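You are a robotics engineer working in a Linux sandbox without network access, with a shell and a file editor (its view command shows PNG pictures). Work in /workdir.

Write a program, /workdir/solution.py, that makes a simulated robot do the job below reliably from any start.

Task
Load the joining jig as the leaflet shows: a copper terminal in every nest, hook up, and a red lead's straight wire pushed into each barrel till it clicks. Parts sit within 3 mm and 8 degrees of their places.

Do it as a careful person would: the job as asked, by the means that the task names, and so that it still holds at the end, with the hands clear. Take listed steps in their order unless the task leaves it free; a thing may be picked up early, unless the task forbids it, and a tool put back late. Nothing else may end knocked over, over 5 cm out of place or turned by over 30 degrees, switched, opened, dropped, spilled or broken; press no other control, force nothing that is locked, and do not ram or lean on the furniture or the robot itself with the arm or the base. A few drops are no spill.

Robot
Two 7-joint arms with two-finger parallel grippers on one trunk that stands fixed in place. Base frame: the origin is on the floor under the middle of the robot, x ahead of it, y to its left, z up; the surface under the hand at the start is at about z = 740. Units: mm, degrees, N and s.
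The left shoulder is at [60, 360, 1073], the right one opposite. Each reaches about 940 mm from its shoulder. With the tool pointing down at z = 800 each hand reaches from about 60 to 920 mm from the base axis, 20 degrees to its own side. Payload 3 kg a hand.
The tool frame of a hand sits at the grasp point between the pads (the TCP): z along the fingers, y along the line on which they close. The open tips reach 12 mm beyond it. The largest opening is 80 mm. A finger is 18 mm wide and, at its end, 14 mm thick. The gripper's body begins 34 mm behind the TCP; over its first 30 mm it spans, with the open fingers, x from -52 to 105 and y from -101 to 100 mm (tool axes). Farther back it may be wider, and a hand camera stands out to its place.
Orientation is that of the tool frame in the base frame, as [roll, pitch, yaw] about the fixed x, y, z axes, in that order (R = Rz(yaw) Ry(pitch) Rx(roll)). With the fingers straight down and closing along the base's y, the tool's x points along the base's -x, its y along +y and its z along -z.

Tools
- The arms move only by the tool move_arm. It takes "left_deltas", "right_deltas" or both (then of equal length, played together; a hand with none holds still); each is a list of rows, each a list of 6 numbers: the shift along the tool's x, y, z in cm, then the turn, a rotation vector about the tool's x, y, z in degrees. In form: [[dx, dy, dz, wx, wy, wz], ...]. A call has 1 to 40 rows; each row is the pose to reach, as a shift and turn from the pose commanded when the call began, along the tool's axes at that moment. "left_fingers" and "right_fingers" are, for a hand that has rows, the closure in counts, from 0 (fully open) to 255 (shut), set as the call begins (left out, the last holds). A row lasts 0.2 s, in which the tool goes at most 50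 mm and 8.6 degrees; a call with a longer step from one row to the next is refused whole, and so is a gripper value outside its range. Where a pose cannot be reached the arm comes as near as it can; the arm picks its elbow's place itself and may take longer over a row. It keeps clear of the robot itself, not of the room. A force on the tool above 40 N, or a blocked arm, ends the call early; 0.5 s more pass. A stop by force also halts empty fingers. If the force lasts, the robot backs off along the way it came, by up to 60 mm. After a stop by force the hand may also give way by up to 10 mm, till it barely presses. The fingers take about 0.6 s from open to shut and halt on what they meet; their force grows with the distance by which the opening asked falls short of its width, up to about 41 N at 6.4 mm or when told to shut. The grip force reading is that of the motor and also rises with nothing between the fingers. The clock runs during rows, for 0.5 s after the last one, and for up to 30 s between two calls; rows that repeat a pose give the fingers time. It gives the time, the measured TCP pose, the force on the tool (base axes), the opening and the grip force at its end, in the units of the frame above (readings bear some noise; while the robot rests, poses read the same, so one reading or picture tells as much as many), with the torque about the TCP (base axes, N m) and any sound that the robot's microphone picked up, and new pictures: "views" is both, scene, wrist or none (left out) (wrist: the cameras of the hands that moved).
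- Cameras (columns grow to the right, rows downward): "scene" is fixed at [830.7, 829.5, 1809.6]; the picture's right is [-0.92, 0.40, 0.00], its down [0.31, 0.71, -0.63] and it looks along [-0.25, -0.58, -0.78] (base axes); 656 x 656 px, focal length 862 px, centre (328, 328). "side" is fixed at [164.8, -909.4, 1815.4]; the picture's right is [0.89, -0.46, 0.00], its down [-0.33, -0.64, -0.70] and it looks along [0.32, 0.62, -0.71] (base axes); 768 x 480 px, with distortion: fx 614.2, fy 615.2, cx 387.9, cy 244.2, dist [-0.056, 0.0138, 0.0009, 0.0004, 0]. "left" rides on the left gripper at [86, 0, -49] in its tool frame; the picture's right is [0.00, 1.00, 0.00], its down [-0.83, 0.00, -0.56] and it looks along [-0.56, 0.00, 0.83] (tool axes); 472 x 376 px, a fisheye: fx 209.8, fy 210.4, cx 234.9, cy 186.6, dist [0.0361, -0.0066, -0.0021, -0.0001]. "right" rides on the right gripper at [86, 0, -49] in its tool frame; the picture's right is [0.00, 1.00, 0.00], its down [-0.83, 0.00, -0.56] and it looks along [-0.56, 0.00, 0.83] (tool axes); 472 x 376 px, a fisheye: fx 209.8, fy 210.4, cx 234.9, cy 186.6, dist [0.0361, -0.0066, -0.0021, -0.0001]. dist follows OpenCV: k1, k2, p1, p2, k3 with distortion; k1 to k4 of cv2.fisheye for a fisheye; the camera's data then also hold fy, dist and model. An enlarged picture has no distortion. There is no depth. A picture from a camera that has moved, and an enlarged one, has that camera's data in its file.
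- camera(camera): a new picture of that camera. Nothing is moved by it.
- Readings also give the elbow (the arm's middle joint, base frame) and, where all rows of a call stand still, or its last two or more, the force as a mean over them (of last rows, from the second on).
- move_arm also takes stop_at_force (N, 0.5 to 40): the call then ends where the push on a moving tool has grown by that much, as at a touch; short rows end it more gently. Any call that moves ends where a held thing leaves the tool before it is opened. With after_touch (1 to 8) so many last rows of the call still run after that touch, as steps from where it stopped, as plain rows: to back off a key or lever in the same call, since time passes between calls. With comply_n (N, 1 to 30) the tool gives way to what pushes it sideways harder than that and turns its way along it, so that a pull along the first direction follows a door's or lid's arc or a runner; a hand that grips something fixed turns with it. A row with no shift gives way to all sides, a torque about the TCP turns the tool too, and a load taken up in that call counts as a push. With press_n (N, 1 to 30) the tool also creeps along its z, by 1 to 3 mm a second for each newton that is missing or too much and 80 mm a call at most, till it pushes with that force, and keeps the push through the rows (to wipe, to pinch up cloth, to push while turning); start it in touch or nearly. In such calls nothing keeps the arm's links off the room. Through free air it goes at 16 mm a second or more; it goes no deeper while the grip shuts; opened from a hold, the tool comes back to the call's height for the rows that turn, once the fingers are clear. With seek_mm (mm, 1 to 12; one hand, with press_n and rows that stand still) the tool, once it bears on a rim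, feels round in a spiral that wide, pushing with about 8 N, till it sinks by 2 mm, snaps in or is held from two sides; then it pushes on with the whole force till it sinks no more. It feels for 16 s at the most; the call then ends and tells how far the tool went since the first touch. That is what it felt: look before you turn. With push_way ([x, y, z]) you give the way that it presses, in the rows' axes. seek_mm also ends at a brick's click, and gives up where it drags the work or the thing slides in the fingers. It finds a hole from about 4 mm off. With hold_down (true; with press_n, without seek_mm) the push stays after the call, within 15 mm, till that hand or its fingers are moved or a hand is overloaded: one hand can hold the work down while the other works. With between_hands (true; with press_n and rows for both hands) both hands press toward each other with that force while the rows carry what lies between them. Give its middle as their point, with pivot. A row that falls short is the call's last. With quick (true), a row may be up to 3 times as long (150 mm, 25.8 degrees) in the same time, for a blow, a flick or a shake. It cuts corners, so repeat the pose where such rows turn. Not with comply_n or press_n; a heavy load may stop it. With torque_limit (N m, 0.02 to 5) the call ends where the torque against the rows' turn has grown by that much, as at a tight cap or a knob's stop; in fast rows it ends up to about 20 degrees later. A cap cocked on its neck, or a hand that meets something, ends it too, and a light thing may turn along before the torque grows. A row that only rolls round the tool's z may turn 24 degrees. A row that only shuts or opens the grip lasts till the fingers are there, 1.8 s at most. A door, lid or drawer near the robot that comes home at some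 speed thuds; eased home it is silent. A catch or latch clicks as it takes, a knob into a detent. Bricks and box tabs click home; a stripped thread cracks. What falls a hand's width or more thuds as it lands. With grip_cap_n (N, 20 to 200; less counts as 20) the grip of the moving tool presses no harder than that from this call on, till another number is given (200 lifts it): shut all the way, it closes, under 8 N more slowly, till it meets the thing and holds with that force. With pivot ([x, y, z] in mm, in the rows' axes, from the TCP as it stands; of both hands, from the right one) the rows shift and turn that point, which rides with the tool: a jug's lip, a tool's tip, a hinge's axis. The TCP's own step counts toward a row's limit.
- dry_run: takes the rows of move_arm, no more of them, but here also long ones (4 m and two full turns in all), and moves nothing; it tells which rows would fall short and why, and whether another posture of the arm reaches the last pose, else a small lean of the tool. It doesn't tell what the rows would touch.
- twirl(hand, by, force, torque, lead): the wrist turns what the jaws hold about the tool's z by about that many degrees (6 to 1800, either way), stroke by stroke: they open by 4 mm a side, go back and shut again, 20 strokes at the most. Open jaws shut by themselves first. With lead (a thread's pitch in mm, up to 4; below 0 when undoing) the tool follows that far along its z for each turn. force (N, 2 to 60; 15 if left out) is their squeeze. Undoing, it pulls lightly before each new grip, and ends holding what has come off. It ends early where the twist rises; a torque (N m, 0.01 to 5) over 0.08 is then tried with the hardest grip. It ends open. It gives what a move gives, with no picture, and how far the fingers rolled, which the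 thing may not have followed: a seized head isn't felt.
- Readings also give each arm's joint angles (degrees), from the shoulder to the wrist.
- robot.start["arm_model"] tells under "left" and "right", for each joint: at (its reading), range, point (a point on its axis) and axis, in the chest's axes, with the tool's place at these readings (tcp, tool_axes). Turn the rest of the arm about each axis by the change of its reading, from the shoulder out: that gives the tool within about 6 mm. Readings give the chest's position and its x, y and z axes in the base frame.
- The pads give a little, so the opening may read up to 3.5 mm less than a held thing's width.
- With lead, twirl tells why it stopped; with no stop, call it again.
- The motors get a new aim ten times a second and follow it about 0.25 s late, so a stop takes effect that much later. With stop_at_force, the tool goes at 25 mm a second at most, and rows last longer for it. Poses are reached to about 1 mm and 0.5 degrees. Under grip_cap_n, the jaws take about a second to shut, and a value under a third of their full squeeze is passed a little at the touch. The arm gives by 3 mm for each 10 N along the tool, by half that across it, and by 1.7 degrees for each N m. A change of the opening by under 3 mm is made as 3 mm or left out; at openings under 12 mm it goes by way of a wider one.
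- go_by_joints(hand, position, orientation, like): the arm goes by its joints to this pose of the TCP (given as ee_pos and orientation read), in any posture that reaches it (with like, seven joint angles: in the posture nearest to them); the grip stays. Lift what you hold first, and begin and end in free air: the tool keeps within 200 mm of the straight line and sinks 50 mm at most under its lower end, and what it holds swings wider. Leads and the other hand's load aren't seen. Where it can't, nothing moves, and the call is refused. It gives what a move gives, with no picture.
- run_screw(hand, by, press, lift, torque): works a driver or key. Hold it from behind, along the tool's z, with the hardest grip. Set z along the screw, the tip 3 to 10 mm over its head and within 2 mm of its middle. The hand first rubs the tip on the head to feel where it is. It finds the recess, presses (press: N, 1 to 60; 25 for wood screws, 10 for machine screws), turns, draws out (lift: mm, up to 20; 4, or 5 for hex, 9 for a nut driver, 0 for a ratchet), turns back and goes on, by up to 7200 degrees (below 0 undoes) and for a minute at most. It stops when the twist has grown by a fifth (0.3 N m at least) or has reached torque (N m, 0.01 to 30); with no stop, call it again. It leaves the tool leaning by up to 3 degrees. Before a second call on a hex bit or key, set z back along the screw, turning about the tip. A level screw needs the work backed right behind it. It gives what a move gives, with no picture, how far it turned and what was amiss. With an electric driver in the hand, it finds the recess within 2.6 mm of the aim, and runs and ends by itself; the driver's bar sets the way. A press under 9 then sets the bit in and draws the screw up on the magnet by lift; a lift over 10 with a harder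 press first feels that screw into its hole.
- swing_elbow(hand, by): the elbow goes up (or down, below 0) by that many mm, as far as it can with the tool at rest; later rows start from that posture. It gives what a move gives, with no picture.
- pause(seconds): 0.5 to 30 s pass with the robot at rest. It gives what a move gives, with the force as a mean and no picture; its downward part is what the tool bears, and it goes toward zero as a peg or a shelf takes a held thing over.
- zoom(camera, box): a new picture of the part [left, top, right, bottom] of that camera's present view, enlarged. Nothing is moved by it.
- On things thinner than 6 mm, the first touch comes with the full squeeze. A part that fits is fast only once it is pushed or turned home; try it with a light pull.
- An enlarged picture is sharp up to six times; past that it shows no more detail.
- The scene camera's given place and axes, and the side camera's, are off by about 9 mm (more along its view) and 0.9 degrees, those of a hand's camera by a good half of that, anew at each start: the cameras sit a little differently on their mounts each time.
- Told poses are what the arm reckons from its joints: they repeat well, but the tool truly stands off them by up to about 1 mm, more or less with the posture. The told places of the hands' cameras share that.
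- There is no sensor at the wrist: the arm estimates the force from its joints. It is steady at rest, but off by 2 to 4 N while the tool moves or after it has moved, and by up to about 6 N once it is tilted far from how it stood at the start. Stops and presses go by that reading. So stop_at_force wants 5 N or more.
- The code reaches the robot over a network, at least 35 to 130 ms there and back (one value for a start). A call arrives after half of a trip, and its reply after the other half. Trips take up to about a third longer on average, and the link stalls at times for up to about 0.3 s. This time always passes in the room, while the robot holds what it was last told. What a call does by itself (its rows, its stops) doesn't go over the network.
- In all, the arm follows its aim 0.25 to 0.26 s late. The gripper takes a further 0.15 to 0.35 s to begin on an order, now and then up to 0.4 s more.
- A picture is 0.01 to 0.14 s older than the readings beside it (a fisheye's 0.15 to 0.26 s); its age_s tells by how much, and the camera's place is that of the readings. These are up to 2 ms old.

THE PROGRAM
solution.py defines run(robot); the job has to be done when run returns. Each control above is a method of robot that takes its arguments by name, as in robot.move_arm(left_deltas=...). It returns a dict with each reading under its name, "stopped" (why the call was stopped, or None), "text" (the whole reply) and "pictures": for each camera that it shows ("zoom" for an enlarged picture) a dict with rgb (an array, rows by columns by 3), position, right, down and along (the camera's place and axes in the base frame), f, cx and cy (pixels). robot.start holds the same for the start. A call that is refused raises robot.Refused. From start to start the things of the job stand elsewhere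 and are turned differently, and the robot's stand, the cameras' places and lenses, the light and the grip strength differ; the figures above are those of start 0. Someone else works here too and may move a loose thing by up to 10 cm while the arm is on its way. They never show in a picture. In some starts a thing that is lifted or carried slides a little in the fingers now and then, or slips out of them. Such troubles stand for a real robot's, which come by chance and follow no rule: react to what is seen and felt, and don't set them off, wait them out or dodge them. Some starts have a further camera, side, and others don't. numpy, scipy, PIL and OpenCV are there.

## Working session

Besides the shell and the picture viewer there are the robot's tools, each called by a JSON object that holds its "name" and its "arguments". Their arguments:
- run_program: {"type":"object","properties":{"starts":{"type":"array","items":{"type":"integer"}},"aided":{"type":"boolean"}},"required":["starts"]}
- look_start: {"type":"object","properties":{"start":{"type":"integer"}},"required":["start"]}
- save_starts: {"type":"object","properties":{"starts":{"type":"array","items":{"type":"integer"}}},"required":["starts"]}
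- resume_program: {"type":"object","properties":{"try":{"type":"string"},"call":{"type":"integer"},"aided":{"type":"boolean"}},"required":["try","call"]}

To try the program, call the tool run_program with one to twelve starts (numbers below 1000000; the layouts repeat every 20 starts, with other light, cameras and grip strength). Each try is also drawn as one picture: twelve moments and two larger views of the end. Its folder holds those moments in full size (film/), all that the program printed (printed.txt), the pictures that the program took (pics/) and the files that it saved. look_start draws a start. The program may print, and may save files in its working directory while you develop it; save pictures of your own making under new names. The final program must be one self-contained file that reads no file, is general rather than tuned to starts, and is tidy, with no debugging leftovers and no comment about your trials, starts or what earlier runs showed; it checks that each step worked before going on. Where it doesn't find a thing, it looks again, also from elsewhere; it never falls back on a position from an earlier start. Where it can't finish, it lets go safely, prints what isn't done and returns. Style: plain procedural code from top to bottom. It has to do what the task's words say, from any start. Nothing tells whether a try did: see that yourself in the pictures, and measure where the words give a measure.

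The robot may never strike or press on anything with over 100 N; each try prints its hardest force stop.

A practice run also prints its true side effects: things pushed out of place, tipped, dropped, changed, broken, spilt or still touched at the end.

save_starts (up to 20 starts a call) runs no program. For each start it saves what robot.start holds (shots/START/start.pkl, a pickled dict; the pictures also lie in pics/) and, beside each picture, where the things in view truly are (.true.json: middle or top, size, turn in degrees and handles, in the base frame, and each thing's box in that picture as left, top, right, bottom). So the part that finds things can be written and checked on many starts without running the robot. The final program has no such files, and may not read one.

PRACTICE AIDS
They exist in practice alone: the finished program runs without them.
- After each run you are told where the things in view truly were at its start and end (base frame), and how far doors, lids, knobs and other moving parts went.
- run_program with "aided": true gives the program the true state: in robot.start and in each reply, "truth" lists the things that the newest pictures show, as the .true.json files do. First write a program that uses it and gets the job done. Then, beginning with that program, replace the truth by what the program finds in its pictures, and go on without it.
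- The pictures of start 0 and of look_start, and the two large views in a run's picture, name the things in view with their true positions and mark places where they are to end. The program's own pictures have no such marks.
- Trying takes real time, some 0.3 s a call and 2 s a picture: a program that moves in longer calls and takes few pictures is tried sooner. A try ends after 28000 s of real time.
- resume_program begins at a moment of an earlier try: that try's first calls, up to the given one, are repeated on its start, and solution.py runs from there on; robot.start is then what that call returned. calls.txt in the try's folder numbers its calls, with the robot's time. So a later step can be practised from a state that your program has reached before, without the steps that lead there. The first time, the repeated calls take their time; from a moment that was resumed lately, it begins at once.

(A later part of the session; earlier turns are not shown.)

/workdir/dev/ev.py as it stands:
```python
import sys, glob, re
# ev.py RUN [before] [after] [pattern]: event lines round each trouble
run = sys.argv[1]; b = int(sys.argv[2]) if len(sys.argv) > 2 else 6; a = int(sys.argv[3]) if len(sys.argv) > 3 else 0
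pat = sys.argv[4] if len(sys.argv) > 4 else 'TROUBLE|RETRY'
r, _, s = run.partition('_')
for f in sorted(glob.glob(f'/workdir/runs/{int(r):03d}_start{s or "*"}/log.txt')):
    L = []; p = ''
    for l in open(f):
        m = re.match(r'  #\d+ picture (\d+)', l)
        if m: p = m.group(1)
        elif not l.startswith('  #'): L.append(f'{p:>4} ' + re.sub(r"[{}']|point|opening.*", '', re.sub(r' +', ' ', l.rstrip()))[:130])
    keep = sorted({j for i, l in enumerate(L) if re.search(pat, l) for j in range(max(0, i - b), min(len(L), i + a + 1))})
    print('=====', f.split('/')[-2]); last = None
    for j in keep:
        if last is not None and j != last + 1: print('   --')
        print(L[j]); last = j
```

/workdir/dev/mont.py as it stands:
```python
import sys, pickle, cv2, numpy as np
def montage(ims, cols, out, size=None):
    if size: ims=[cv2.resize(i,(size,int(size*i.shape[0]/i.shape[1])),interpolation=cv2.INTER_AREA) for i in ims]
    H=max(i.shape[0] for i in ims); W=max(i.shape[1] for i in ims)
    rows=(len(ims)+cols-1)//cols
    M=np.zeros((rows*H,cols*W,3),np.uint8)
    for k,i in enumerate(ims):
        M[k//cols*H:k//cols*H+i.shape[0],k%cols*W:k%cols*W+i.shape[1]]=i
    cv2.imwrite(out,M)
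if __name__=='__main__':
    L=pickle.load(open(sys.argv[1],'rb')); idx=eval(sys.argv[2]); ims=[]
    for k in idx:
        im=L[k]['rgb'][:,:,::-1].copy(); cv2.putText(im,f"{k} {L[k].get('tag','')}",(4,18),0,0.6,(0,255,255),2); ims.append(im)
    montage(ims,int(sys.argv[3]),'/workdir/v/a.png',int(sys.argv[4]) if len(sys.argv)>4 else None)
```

```bash
cd /workdir && python3 dev/ev.py 20_42 0 150 "INJECT tip lead" | grep -v "local_jig\|push\|sits\|bed_down\|held tight" | cut -c1-150 | head -120
```

```text
===== 020_start42
 161 INJECT tip lead [ 484. -332. 791. 25. -5. -14.]
 161 TROUBLE load lead 5 the part slipped out of the fingers (call 570)
 164 recognise lead [ 489.3 -334.2 746.5 24.9 -0.2 26.4] 0.98 0.85
 164 surveyed 4 loose, lost 0
 164 PLAN lead 5 right [ 424. -206. 746. -34. 0. 0.] direct : (0, 0, 0), turn: 0, pitch: 0, roll: 0, 
 165 sight_part lead [-0.29 0.11 0.08 -0.3 -0.11 -0.38] roll -0.4 0.94 0.95
 166 held lead [-0.56 0.12 0.53 0.18 -0.43 -0.2 ] 0.84
 167 PLAN lead 6 right [ 489. -334. 747. 25. -0. 26.] relay : (3.8, 0, 0), turn: 90, pitch: 0, roll: 0, 
 168 sight_part lead [-0.27 -0.13 0.13 -0.9 0.02 -6.15] roll 20.2 0.99 0.97
 169 held lead [-1.81 -0.18 1.14 0.17 0.11 -0.48] 0.94
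 170 sight_part lead [-0.04 -0.75 0.05 1.88 0.01 -4.68] roll -4.7 0.83 0.94
 171 gauge [ 453.3 -151.2 746.4 1.4 -0.3 4.4] 0.93
 171 PLAN lead 6 left [ 453. -151. 746. 1. -0. 2.] direct : (0, 0, 0), turn: 0, pitch: 0, roll: 0, 
 172 sight_part lead [-1.05 0.1 0.11 -0.14 -0.19 0.55] roll 3.0 0.97 0.97
 173 held lead [-0.88 -0.52 0.22 0.07 0.24 -0.18] 0.91
 174 PLAN lead 7 right [ 655. -139. 752. 33. 2. -18.] relay : (0, 0, 0), turn: 180, pitch: -32, roll: 7, 
 175 sight_part lead [ 6.45 0.66 -0.04 0.29 0.03 -0.36] roll -18.3 0.9 0.94
 175 TROUBLE load lead 7 the fingers did not close on a lead (call 637)
 182 recognise lead [ 653.5 -139.4 749.2 32.6 5.3 -14.2] 0.99 0.89
 182 surveyed 2 loose, lost 0
 182 PLAN lead 7 right [ 654. -139. 749. 33. 5. -14.] relay : (0, 0, 0), turn: 162, pitch: 0, roll: 7, 
 183 sight_part lead [ 4.45 -1.27 3.97 0.41 -2.37 -8.97] roll -23.2 0.86 0.97
 183 TROUBLE load lead 7 the fingers did not close on a lead (call 660)
 190 recognise lead [ 653.7 -139.5 749.5 18.2 6.8 -29.1] 0.99 0.87
 190 surveyed 2 loose, lost 0
 190 PLAN lead 7 left [ 654. -139. 750. 18. 7. -29.] relay : (-8, 0, 0), turn: 162, pitch: 36, roll: 7, 
 191 sight_part lead [ 1.14 -0.15 3.56 -0.69 0.38 6.67] roll -22.4 0.98 0.99
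 191 TROUBLE load lead 7 the part slipped out of the fingers (call 687)
 197 recognise lead [ 654.7 -143.8 748.8 -1.4 5.7 -28.4] 0.98 0.82
 197 surveyed 2 loose, lost 0
 197 PLAN lead 7 right [ 655. -144. 749. -1. 6. -28.] relay : (0, 0, 0), turn: 18, pitch: 36, roll: -7, 
 198 sight_part lead [ -1.33 -0.45 4.18 2.36 3.07 -13.12] roll -41.7 0.92 0.97
 198 TROUBLE load lead 7 the fingers did not close on a lead (call 708)
 204 recognise lead [ 654.4 -144. 748.3 18.3 6.4 -37.5] 0.99 0.83
 204 surveyed 2 loose, lost 0
 204 PLAN lead 7 right [ 654. -144. 748. 18. 6. -38.] relay : (0, 0, 0), turn: 0, pitch: 12, roll: 0, 
 205 sight_part lead [-3.22 0.33 4.73 0.21 3.23 -0.08] roll -37.6 0.87 0.98
 206 held lead [-0.63 0.19 -1.11 -0.3 0.74 -0.1 ] 0.79
 208 recognise lead [ 456.8 -189.9 746.5 -0.3 -0.4 -34.6] 0.99 0.92
 209 gauge [ 456.8 -189.7 746.5 -0.3 -0.4 -37.5] 0.79
 209 PLAN lead 7 left [ 457. -190. 747. -0. -0. -40.] relay : (3.8, 0, 0), turn: -90, pitch: 0, roll: 0, 
 210 sight_part lead [-0.1 0.41 0.14 0.51 0.03 3.66] roll -35.8 1.0 0.98
 211 held lead [-1.1 0.26 0.47 0.39 1.89 -0.36] 0.95
 212 sight_part lead [-0.52 -1.23 0.04 0.76 -0. -3.4 ] roll -3.4 0.86 0.96
 213 gauge [ 453.8 -151.3 746.4 -0.1 -0.3 1.1] 0.93
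 213 PLAN lead 7 left [ 454. -151. 746. -0. -0. -1.] direct : (0, 0, 0), turn: 0, pitch: 0, roll: 0, 
 214 sight_part lead [-0.82 0.07 0.08 -0.68 -0.12 -4.77] roll -5.7 0.89 0.95
 215 held lead [-0.6 -0.21 0.34 0.18 -1.04 0.05] 0.88
 216 PLAN lead 8 right [505. 48. 748. 68. -4. 160.] relay : (3.8, 0, 0), turn: 90, pitch: 45, roll: -7, 
 217 sight_part lead [ 0.12 -0.61 0.03 0.17 0. 2.03] roll 162.3 0.82 0.95
 217 TROUBLE load lead 8 the fingers did not close on a lead (call 782)
 225 recognise lead [505.6 51.5 746.5 66.9 0.1 141.3] 0.99 0.84
 225 surveyed 1 loose, lost 0
 225 PLAN lead 8 left [506. 52. 746. 67. 0. 141.] relay : (-8, 0, 0), turn: 145, pitch: 45, roll: 7, 
 226 sight_part lead [-0.06 -0.12 0.05 0.08 0.05 13.34] roll 154.6 0.88 0.94
 226 TROUBLE load lead 8 the part slipped out of the fingers (call 809)
 232 recognise lead [ 505.4 50.2 746.4 66.1 -0. -164.6] 0.99 0.84
 232 surveyed 1 loose, lost 0
 232 PLAN lead 8 left [ 505. 50. 746. 66. -0. -165.] relay : (-8, 0, 0), turn: 145, pitch: 45, roll: 7, 
 233 sight_part lead [ 0.55 -0.41 0.05 0.3 -0.01 -2.08] roll -166.7 0.85 0.96
 233 TROUBLE load lead 8 the part slipped out of the fingers (call 830)
```

```bash
cd /workdir && sed -n 500,565p runs/020_start44/log.txt | cut -c1-200; python3 dev/ev.py 20_42 0 250 "INJECT tip lead" | grep -v "local_jig\|push\|sits\|bed_down\|held tight\|surveyed" | cut -c1-150 | sed -n 58,110p
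```

```text
  #315 picture 93
held terminal [-0.33 -0.01 -0.31  0.4  -1.49 -0.16] 0.93
held tight terminal [-0.02 -0.13 -0.34  0.06 -0.02 -0.12] 0.96
local_jig 7 [ 0.2   0.01 -0.04 -0.04  0.04 -0.02] 0.97
  #316 t=437 r n=2 to [ 659.2 -239.8  779.3   -0.1    0.6    0. ] err [-0.1 -0.2 -1.   0.1  0.2  0.2] F [1.7, -1.0, 0.0] w 11.5 38.7 J [ 21  38 -10 111  12  32   3]  
  #317 t=438 r n=5 to [ 659.2 -239.8  769.3   -0.1    0.6    0. ] err [ 0.7 -0.3  1.7  0.1  0.2  0.2] F [1.5, -1.1, 4.0] w 11.5 39.0 J [ 21  39 -10 111  12  32   3] {'stop_at_force': 8} 
bed_down -0.26
  #318 t=441 r n=9 to [ 666.2 -239.8  771.5   -0.1    0.6    0. ] err [-2.2  0.  -0.2  0.   0.6  0.2] F [-4.5, -2.5, 0.4] w 11.5 39.3 J [ 21  40 -10 110  12  33   3] {'stop_at_force': 9} 
  #319 t=442 r n=4 to [ 663.7 -239.8  768.    -0.1    0.6    0. ] err [0.3 0.  2.8 0.  0.5 0.2] F [0.5, -1.3, -0.8] w 11.5 38.8 J [ 21  40 -10 110  12  33   3] {'stop_at_force': 6} STOP stopped in row
wall at 1.28 drop 0.7
  #320 t=443 r n=1 to [ 663.7 -239.8  770.8   -0.1    0.6    0. ] err [0.5 0.  0.2 0.  0.5 0.2] F [0.8, -0.7, -0.9] w 21.4 0.1 J [ 21  40 -10 110  12  33   3] {'right_fingers': 188} 
  #321 t=445 r n=4 to [ 663.7 -239.8  800.8   -0.1    0.6    0. ] err [ 0.6  0.1 -0.2  0.   0.5  0.2] F [1.8, 0.5, -0.9] w 21.4 0.0 J [ 22  36 -10 111  11  35   4]  
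  #322 picture 94
local_jig 7 [ 0.55 -0.11 -0.52  0.01  0.11  0.01] 0.97
sits terminal 7 [-0.17  0.1   0.15 -0.52 -2.2   0.12] 0.77 0.93
PLAN terminal 8 right [ 557. -107.  746.  -56.   -3.   90.] relay {'point': (-12, 0, 0), 'turn': 35, 'pitch': 24, 'roll': 0, 'opening': 39.863418047292974}
  #323 t=448 r n=8 to [550.1 -97.1 787.2 -21.1  24.    0. ] err [-0.5  0.   1.6 -0.1  0.4 -0.1] F [0.5, -0.3, 0.0] w 39.3 0.2 J [ 28  36  -4 110  24  55  28] {'right_fingers': 128} 
  #324 picture 95
sight_part terminal [ 0.25 -0.29  0.02 -1.66 -0.01 -0.04] roll 89.9 0.54 0.84
  #325 t=449 r n=6 to [ 457.7 -107.1  964.7    0.     0.     0. ] err [ 2.2 -0.7  2.2  0.   0.3  0.1] F [0.2, -0.9, -0.3] w 79.4 0.1 J [ 37  -4  -5 140   0  44  32] {'right_fingers': 0} 
  #326 t=450 r n=2 to [ 457.7 -107.1  964.7    0.     0.     0. ] err [ 0.5 -0.1 -0.2  0.   0.4  0.1] F [1.4, -0.4, 0.4] w 79.4 0.0 J [ 37  -4  -5 140   0  44  32]  
  #327 picture 96
  #328 t=453 r n=9 to [ 546.2 -124.4  854.7   55.     0.     0. ] err [-0.1  0.4 -0.8  0.2 -0.1  0.1] F [0.3, -0.7, 0.2] w 79.4 0.1 J [ 28  19  -2 130   2  32 -31] {'right_fingers': 0} 
  #329 picture 97
  #330 t=456 r n=11 to [ 538.  -102.5  854.7  -15.     0.     0. ] err [-0.5  0.9 -0.  -0.   0.1  0.1] F [0.9, -1.2, -0.9] w 79.4 0.0 J [ 44  20 -15 129  10  32  37] {'right_fingers': 0} 
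  #331 picture 98
recognise terminal [ 556.7 -106.7  745.9  -55.5   -2.7   89.9] 0.66 0.48
surveyed 9 loose, lost 0
PLAN terminal 8 right [ 557. -107.  746.  -56.   -3.   90.] relay {'point': (-12, 0, 0), 'turn': 35, 'pitch': 0, 'roll': 0, 'opening': 33.863418047292974}
  #332 t=459 r n=3 to [549.9 -96.8 785.4 -20.5  -0.    0. ] err [-0.6 -0.1 -0.5  0.   0.3 -0.2] F [0.1, -1.3, -0.1] w 34.0 0.0 J [ 42  31 -12 124  14  26  39] {'right_fingers': 147} 
  #333 picture 99
sight_part terminal [-0.24 -0.07 -0.   -2.04 -0.01  0.03] roll 89.9 0.58 0.74
  #334 t=461 r n=6 to [ 457.9 -106.9  964.7    0.     0.     0. ] err [-0.1 -0.3  0.4 -0.1  0.4 -0.1] F [-0.4, 0.1, -0.6] w 80.0 0.0 J [ 46  -4 -14 140  -1  44  33] {'right_fingers': 0} 
  #335 picture 100
  #336 t=463 r n=9 to [ 546.1 -124.5  854.7   55.     0.     0. ] err [ 0.  -0.1 -0.6  0.2  0.1  0.1] F [0.5, 0.1, -0.3] w 80.0 0.1 J [ 38  20 -12 129   8  32 -35] {'right_fingers': 0} 
  #337 picture 101
  #338 t=466 r n=11 to [ 538.  -102.5  854.7  -15.     0.     0. ] err [-0.5  0.   0.3  0.2  0.1  0.1] F [-0.3, -0.4, -1.3] w 80.0 0.1 J [ 53  21 -24 128  16  33  32] {'right_fingers': 0} 
  #339 picture 102
recognise terminal [ 556.8 -107.4  745.9  -55.9   -2.7   89.9] 0.66 0.49
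surveyed 9 loose, lost 0
PLAN terminal 8 right [ 557. -107.  746.  -56.   -3.   90.] relay {'point': (-12, 0, 0), 'turn': -145, 'pitch': -17, 'roll': 0, 'opening': 33.863418047292974}
  #340 t=473 r n=24 to [550.4 -98.  789.5 152.1 -16.3   0. ] err [ 0.5 -0.  -0.5  0.2 -0.1  0.1] F [1.9, -0.9, -1.0] w 34.3 0.1 J [   4   35   21  117    2   40 -131] {'right_fingers': 147} 
  #341 t=474 r n=2 to [551.  -97.8 786.7 159.1 -17.    0. ] err [ 0.8  0.2 -0.8 -0.2 -0.4  0.1] F [-0.5, -0.7, -0.2] w 34.3 0.1 J [   4   36   21  115   -1   44 -135] {'right_fingers': 147} 
  #342 picture 103
sight_part terminal [-2.82 -1.62  0.   -0.03  0.03  0.02] roll 89.9 0.35 0.71
  #343 t=480 r n=24 to [ 458.  -107.6  964.7    0.     0.     0. ] err [ 0.6  0.   1.2 -0.1  0.2  0.1] F [0.2, 0.4, -0.2] w 79.8 0.0 J [ 25  -4   7 140   1  44  32] {'right_fingers': 0} 
  #344 picture 104
  #345 t=482 r n=9 to [ 546.  -124.9  854.7   55.     0.     0. ] err [-0.   0.1 -0.5 -0.1  0.3  0.3] F [0.0, -0.7, -0.8] w 79.8 0.1 J [ 21  19   5 129  -3  32 -27] {'right_fingers': 0} 
  #346 picture 105
  #347 t=485 r n=11 to [ 537.8 -103.   854.7  -15.     0.     0. ] err [-0.1  0.6  0.5 -0.   0.4 -0. ] F [0.0, 0.0, 0.3] w 79.8 0.0 J [ 34  19  -6 129   4  32  40] {'right_fingers': 0} 
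  #348 picture 106
recognise terminal [ 556.7 -106.6  746.   -56.6   -2.7   90. ] 0.65 0.5
surveyed 9 loose, lost 0
PLAN terminal 8 right [ 557. -107.  746.  -57.   -3.   90.] relay {'point': (-12, 0, 0), 'turn': 35, 'pitch': 24, 'roll': 0, 'opening': 39.863418047292974}
  #349 t=488 r n=5 to [550.4 -96.7 787.3 -21.6  24.    0. ] err [-1.  -0.1 -0.3  0.2  0.4 -0.1] F [0.3, -0.2, 0.9] w 39.8 0.1 J [ 22  36   2 110  20  53  30] {'right_fingers': 128} 
  #350 picture 107
sight_part terminal [ 0.11 -0.38  0.01  0.26 -0.01 -0.09] roll 89.9 0.55 0.84
  #351 t=490 r n=6 to [ 457.9 -106.9  964.7    0.     0.     0. ] err [ 0.4 -0.5 -0.1  0.1  0.3 -0.1] F [0.6, -0.8, 0.3] w 79.8 0.0 J [ 31  -4   2 140   0  44  32] {'right_fingers': 0} 
  #352 picture 108
  #353 t=492 r n=9 to [ 546.7 -124.9  854.7   55.     0.     0. ] err [-0.1 -0.7 -0.3  0.2 -0.   0.4] F [-0.2, -0.9, 0.9] w 79.8 0.1 J [ 23  19   3 129  -1  32 -29] {'right_fingers': 0} 
  #354 picture 109
  #355 t=495 r n=11 to [ 538.5 -103.   854.7  -15.     0.     0. ] err [-0.1  0.2 -0.1 -0.   0.5 -0. ] F [0.4, 0.0, -0.5] w 79.8 0.1 J [ 38  20 -10 128   7  33  38] {'right_fingers': 0} 
  #356 picture 110
recognise terminal [ 556.8 -107.2  745.9  -56.4   -2.7   90. ] 0.66 0.5
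surveyed 9 loose, lost 0
PLAN terminal 8 right [ 557. -107.  746.  -56.   -3.   90.] relay {'point': (-12, 0, 0), 'turn': -145, 'pitch': -17, 'roll': 0, 'opening': 33.863418047292974}
 242 sight_part lead [ 0.18 0.4 0.04 0.92 -0.01 -0.22] roll -166.9 0.82 0.95
 242 TROUBLE load lead 8 the fingers did not close on a lead (call 854)
 248 recognise lead [ 505.3 48.5 746.3 65.7 -0.1 -168.1] 0.98 0.81
 248 PLAN lead 8 left [ 505. 48. 746. 66. -0. -168.] relay : (-8, 0, 0), turn: 145, pitch: 45, roll: 7, 
 249 sight_part lead [-0.22 0.17 0.04 0.24 -0.01 0.39] roll -167.7 0.81 0.95
 249 TROUBLE load lead 8 the fingers did not close on a lead (call 874)
 255 recognise lead [ 503.6 48.8 746.4 62. -0. -166. ] 0.99 0.82
 257 PLAN lead 8 left [ 504. 49. 746. 62. -0. -166.] relay : (-8, 0, 0), turn: -35, pitch: 24, roll: 0, 
 258 sight_part lead [ 0.16 -0.06 0.03 -0.56 -0.01 -11.97] roll -178.0 0.79 0.93
 258 TROUBLE load lead 8 the fingers did not close on a lead (call 900)
 264 recognise lead [ 500.6 50.1 746.5 56.9 -0.1 -166. ] 1.0 0.86
 264 PLAN lead 8 left [ 501. 50. 746. 57. -0. -166.] relay : (-8, 0, 0), turn: 0, pitch: 24, roll: 0, 
 265 sight_part lead [-0.34 -0.3 0.06 0.58 -0.06 -2.8 ] roll -168.8 0.89 0.95
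 266 held lead [ 0.11 -0.21 0.02 0.24 -2.9 -0.24] 0.95
 268 recognise lead [ 455. -230. 746.5 1.3 -0.3 -164.3] 1.01 0.88
 268 PLAN lead 8 left [ 455. -230. 746. 1. -0. -164.] relay : (3.8, 0, 0), turn: -90, pitch: -32, roll: 0, 
 269 sight_part lead [ 0. 0.16 0.09 -1.53 0.01 5.72] roll -158.6 0.75 0.96
 270 held lead [-1.28 0.3 0.67 -0.25 2.43 0.37] 0.93
 272 recognise lead [ 453.4 -138.5 746.5 -0.1 -0.3 -37.8] 1.0 0.96
 273 gauge [ 455.2 -138. 746.5 -0.5 -0.3 -35.7] 0.83
 273 PLAN lead 8 left [ 455. -138. 747. -0. -0. -38.] relay : (3.8, 0, 0), turn: -90, pitch: 0, roll: 0, 
 274 sight_part lead [-2.32 -0.81 0.08 1.08 -0.01 -0.87] roll -38.6 0.86 0.97
 275 held lead [-1.59 0.01 1.06 0.33 -0.53 -0.41] 0.98
 276 sight_part lead [-0.3 1.66 0.04 -0.35 0.02 3.41] roll 3.4 0.82 0.95
 277 gauge [ 454.8 -148.3 746.4 0.1 -0.2 11.4] 0.74
 277 PLAN lead 8 left [ 455. -148. 746. 0. -0. 9.] relay : (0, 0, 0), turn: 0, pitch: 0, roll: 0, 
 278 sight_part lead [ -1.37 -0.26 0.1 -0.73 -0.18 -26.91] roll -17.5 0.96 0.96
 279 gauge [ 453.5 -148.3 746.6 0. -0.4 -18.3] 0.94
 279 PLAN lead 8 left [ 454. -148. 747. 0. -0. -20.] relay : (0, 0, 0), turn: 18, pitch: 36, roll: 0, 
 280 sight_part lead [ 0.23 -0.14 0.07 0.4 -0.05 -2.63] roll -22.9 0.88 0.97
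 281 held lead [-0.52 0.22 1.79 -0.09 -8.85 0.18] 0.74
 282 held lead [-1.75 -0.54 1.26 0.32 4.33 -0.75] 0.78
 283 held lead [-0.6 0.05 0.32 -0.03 1. -0.05] 0.8
 284 sight_part lead [ 0.64 -1.73 0.08 -0.52 -0.05 -21.29] roll -21.3 0.93 0.97
 285 gauge [ 454.7 -172.6 746.4 -0.6 -0.2 -23.4] 0.91
 285 PLAN lead 8 left [ 455. -173. 746. -1. -0. -25.] relay : (3.8, 0, 0), turn: -90, pitch: 0, roll: 0, 
 286 sight_part lead [-0.91 -0.21 0.09 1.24 0.01 -8.58] roll -34.0 0.88 0.97
 287 held lead [-1.69 0.41 1.2 0.16 3.42 0.26] 0.98
 288 sight_part lead [ 0.12 0.46 0.08 -0.93 -0.01 0.97] roll 1.0 0.92 0.97
 289 gauge [ 453.6 -210.9 746.4 -0.2 -0.2 1.9] 0.94
 289 PLAN lead 8 right [ 454. -211. 746. -0. -0. -0.] direct : (0, 0, 0), turn: 0, pitch: 0, roll: 0, 
 290 sight_part lead [-0.17 0.19 0.07 -0.53 -0.12 -1.93] roll -2.1 0.95 0.95
 291 held lead [-0.55 -0.06 0.34 0.16 -0.48 -0.11] 0.83
```

```bash
cd /workdir && python3 dev/off.py 20_44 "[95,97,98,99,103,107]" 3 420 1; grep -n -B9 "did not close on a lead\|slipped" runs/020_start42/log.txt | sed -n '/PLAN lead 8/,$p' | grep -v picture | cut -c1-200 | head -60
```

```text
1252-PLAN lead 8 left [506.  52. 746.  67.   0. 141.] relay {'point': (-8, 0, 0), 'turn': 145, 'pitch': 45, 'roll': 7, 'opening': 39.863418047292974}
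1253-  #803 t=1166 l n=24 to [ 499.5   44.1  792.9 -141.6   43.2    6.7] err [-0.2 -0.4 -0.3 -0.3  0.3  0. ] F [0.2, -0.9, -0.7] w 39.6 0.0 J [-74 -56 123 134  -2  10 -79] {'left_fingers': 128} 
1254-  #804 t=1167 l n=2 to [ 500.1   44.1  790.4 -148.1   45.     7. ] err [-0.2 -0.  -0.6 -0.3  0.2 -0.2] F [1.2, -0.7, -0.9] w 39.6 0.1 J [-74 -58 123 136  -4   3 -80] {'left_fingers': 128} 
1256-sight_part lead [-0.06 -0.12  0.05  0.08  0.05 13.34] roll 154.6 0.88 0.94
1257-  #806 t=1168 l n=2 to [ 500.2   44.   777.4 -148.    45.     7. ] err [-0.1  0.3 -0.6 -0.3  0.2 -0.2] F [1.1, -0.3, 0.0] w 39.6 0.1 J [-75 -59 124 135  -4   2 -79]  
1258-  #807 t=1170 l n=4 to [ 500.2   44.   760.4 -148.    45.     7. ] err [-0.5 -0.6 -0.3 -0.3  0.2 -0.2] F [1.6, -0.3, 0.1] w 39.6 0.1 J [-76 -61 126 134  -3   1 -78] {'stop_at_force': 9} 
1259-  #808 t=1171 l n=1 to [ 500.2   44.   760.4 -148.    45.     7. ] err [-2.1 -1.2  1.9  0.4  0.1 -0.5] F [-0.9, 2.9, 8.7] w 15.7 27.1 J [-76 -61 126 134  -3   2 -78] {'left_fingers': 255} 
1260-  #809 t=1172 l n=24 to [462.9 126.3 802.4  -6.3  -2.1  -1.8] err [  46.3  -76.5   -4.3 -144.7   44.4    2.9] F [0.9, -0.9, -0.8] w 0.0 21.7 J [-73 -56 121 137  -5   3 -80]  STOP stopped in row 2
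1261:TROUBLE load lead 8 the part slipped out of the fingers (call 809)
--
1287-PLAN lead 8 left [ 505.   50.  746.   66.   -0. -165.] relay {'point': (-8, 0, 0), 'turn': 145, 'pitch': 45, 'roll': 7, 'opening': 39.863418047292974}
1288-  #824 t=1197 l n=24 to [ 499.3   43.   792.9 -142.3   43.2    6.7] err [ 0.1 -0.4  0.5 -0.2 -0.2  0.2] F [1.0, -0.3, -0.2] w 40.0 0.1 J [-76 -53 124 134 -10   9 -74] {'left_fingers': 128} 
1289-  #825 t=1198 l n=2 to [ 499.8   42.8  790.3 -148.9   45.     7. ] err [ 0.1 -0.7  0.  -0.3 -0.2 -0. ] F [0.7, -0.6, 0.5] w 40.0 0.1 J [-75 -56 122 136 -12   2 -75] {'left_fingers': 128} 
1291-sight_part lead [ 0.55 -0.41  0.05  0.3  -0.01 -2.08] roll -166.7 0.85 0.96
1292-  #827 t=1199 l n=2 to [ 500.5   43.1  777.4 -148.6   45.     7. ] err [-0.4  0.2  0.  -0.  -0.2 -0.2] F [0.9, -0.4, 0.6] w 40.0 0.0 J [-76 -58 124 135 -11   2 -74]  
1293-  #828 t=1201 l n=4 to [ 500.5   43.1  760.4 -148.6   45.     7. ] err [-0.3  0.   0.  -0.1 -0.2 -0.2] F [1.4, -0.1, 0.7] w 40.0 0.1 J [-77 -60 125 134 -11   1 -72] {'stop_at_force': 9} 
1294-  #829 t=1202 l n=1 to [ 500.5   43.1  760.4 -148.6   45.     7. ] err [-2.8 -0.3  2.4  0.4 -0.2 -0.5] F [-0.7, 2.3, 9.9] w 14.3 26.8 J [-77 -60 125 134 -11   1 -72] {'left_fingers': 255} 
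1295-  #830 t=1203 l n=24 to [462.9 125.5 803.   -6.4  -2.1  -1.8] err [  45.3  -77.4   -4.7 -145.    44.4    3.1] F [1.2, -0.2, -0.5] w 0.0 21.0 J [-74 -55 121 137 -13   3 -75]  STOP stopped in row 2
1296:TROUBLE load lead 8 the part slipped out of the fingers (call 830)
--
1325-surveyed 1 loose, lost 0
1326-PLAN lead 8 left [ 506.   48.  746.   67.   -0. -167.] relay {'point': (-8, 0, 0), 'turn': 145, 'pitch': 45, 'roll': 7, 'opening': 39.863418047292974}
1327-  #849 t=1234 l n=24 to [ 514.    61.2  792.4 -141.7   42.6    6.7] err [-0.4  0.3 -0.3 -0.1  0.3 -0.2] F [1.8, 0.2, -0.7] w 39.8 0.1 J [-75 -58 124 134  14   8 -93] {'left_fingers': 128} 
1328-  #850 t=1235 l n=2 to [ 500.8   40.6  790.2 -148.2   45.     7. ] err [ 0.5  0.1  0.7  0.  -0.1  0.2] F [1.0, 0.6, 0.2] w 39.8 0.1 J [-72 -60 124 135  12   3 -93] {'left_fingers': 128} 
1330-sight_part lead [ 0.18  0.4   0.04  0.92 -0.01 -0.22] roll -166.9 0.82 0.95
1331-  #852 t=1236 l n=2 to [ 500.6   40.8  777.2 -147.3   45.     7. ] err [-0.2  0.6 -0.   0.1 -0.1  0.2] F [1.4, -0.1, 0.3] w 39.8 0.1 J [-73 -62 125 134  13   3 -92]  
1332-  #853 t=1238 l n=4 to [ 500.6   40.8  760.2 -147.3   45.     7. ] err [ 0.  -0.3 -0.2  0.2 -0.2  0.2] F [0.9, 0.5, -1.0] w 39.8 0.1 J [-74 -64 127 133  13   2 -90] {'stop_at_force': 9} 
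1333-  #854 t=1239 l n=1 to [ 500.6   40.8  760.2 -147.3   45.     7. ] err [ 0.6 -0.5  2.   0.3 -0.2 -0.2] F [-4.0, -0.1, 1.7] w 18.9 27.0 J [-74 -63 127 133  13   3 -90] {'left_fingers': 255} 
1334:TROUBLE load lead 8 the fingers did not close on a lead (call 854)
--
1359-surveyed 1 loose, lost 0
1360-PLAN lead 8 left [ 505.   48.  746.   66.   -0. -168.] relay {'point': (-8, 0, 0), 'turn': 145, 'pitch': 45, 'roll': 7, 'opening': 39.863418047292974}
1361-  #869 t=1265 l n=24 to [ 499.1   41.3  792.8 -142.8   43.2    6.7] err [ 0.5 -0.7  0.3  0.   0.1 -0.1] F [1.3, -0.8, 0.1] w 40.0 0.1 J [-73 -57 123 134   5   9 -84] {'left_fingers': 128} 
1362-  #870 t=1266 l n=2 to [ 499.7   41.2  790.2 -149.3   45.     7. ] err [ 0.1 -0.2  0.4  0.1 -0.2  0.2] F [0.3, -0.1, -0.8] w 40.0 0.1 J [-73 -58 123 136   3   1 -86] {'left_fingers': 128} 
1364-sight_part lead [-0.22  0.17  0.04  0.24 -0.01  0.39] roll -167.7 0.81 0.95
1365-  #872 t=1267 l n=2 to [ 499.4   41.   777.2 -149.1   45.     7. ] err [-0.3  0.1  0.2  0.  -0.2  0.3] F [0.5, 1.1, -0.5] w 40.0 0.0 J [-74 -60 125 135   3   1 -85]  
1366-  #873 t=1269 l n=4 to [ 499.4   41.   760.2 -149.1   45.     7. ] err [ 0.6  0.3  0.1  0.  -0.2  0.3] F [-0.1, 1.0, 0.1] w 40.0 0.0 J [-75 -62 127 134   4   0 -84] {'stop_at_force': 9} 
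1367-  #874 t=1270 l n=1 to [ 499.4   41.   760.2 -149.1   45.     7. ] err [ 1.3 -0.1  2.1  0.2 -0.2 -0.1] F [-4.7, -0.8, 3.3] w 18.9 26.6 J [-75 -62 126 134   4   0 -84] {'left_fingers': 255} 
1368:TROUBLE load lead 8 the fingers did not close on a lead (call 874)
--
1399-surveyed 1 loose, lost 0
1400-PLAN lead 8 left [ 504.   49.  746.   62.   -0. -166.] relay {'point': (-8, 0, 0), 'turn': -35, 'pitch': 24, 'roll': 0, 'opening': 33.863418047292974}
1401-  #895 t=1308 l n=17 to [499.8  41.8 787.2  27.   24.    0. ] err [-0.5  1.7 -2.1 -0.3 -0.3  0.2] F [0.5, -0.4, 0.6] w 34.1 0.1 J [  4  36  28 118   5  43  51] {'left_fingers': 147} 
1402-  #896 t=1309 l n=2 to [499.8  41.8 787.2  27.   24.    0. ] err [-0.2 -0.3  0.5  0.   0.2 -0. ] F [-0.2, -0.3, 0.2] w 34.1 0.1 J [  4  37  28 118   5  43  51]  
1404-sight_part lead [  0.16  -0.06   0.03  -0.56  -0.01 -11.97] roll -178.0 0.79 0.93
1405-  #898 t=1310 l n=2 to [499.9  41.9 774.3  26.4  24.    0. ] err [-0.7 -0.5  0.7  0.1  0.2 -0. ] F [0.5, -0.2, -0.5] w 34.1 0.0 J [  4  38  27 117   5  42  51]  
1406-  #899 t=1312 l n=4 to [499.9  41.9 757.3  26.4  24.    0. ] err [ 0.6  0.1  0.1  0.1  0.2 -0. ] F [0.8, 0.0, 0.9] w 34.1 0.1 J [  5  41  26 116   4  41  50] {'stop_at_force': 9} 
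1407-  #900 t=1313 l n=1 to [499.9  41.9 757.3  26.4  24.    0. ] err [-1.8  1.4 -0.8  0.6  0.4 -0.1] F [-6.5, 1.2, 3.5] w 19.8 26.6 J [  5  40  26 117   4  41  51] {'left_fingers': 255} 
1408:TROUBLE load lead 8 the fingers did not close on a lead (call 900)
```

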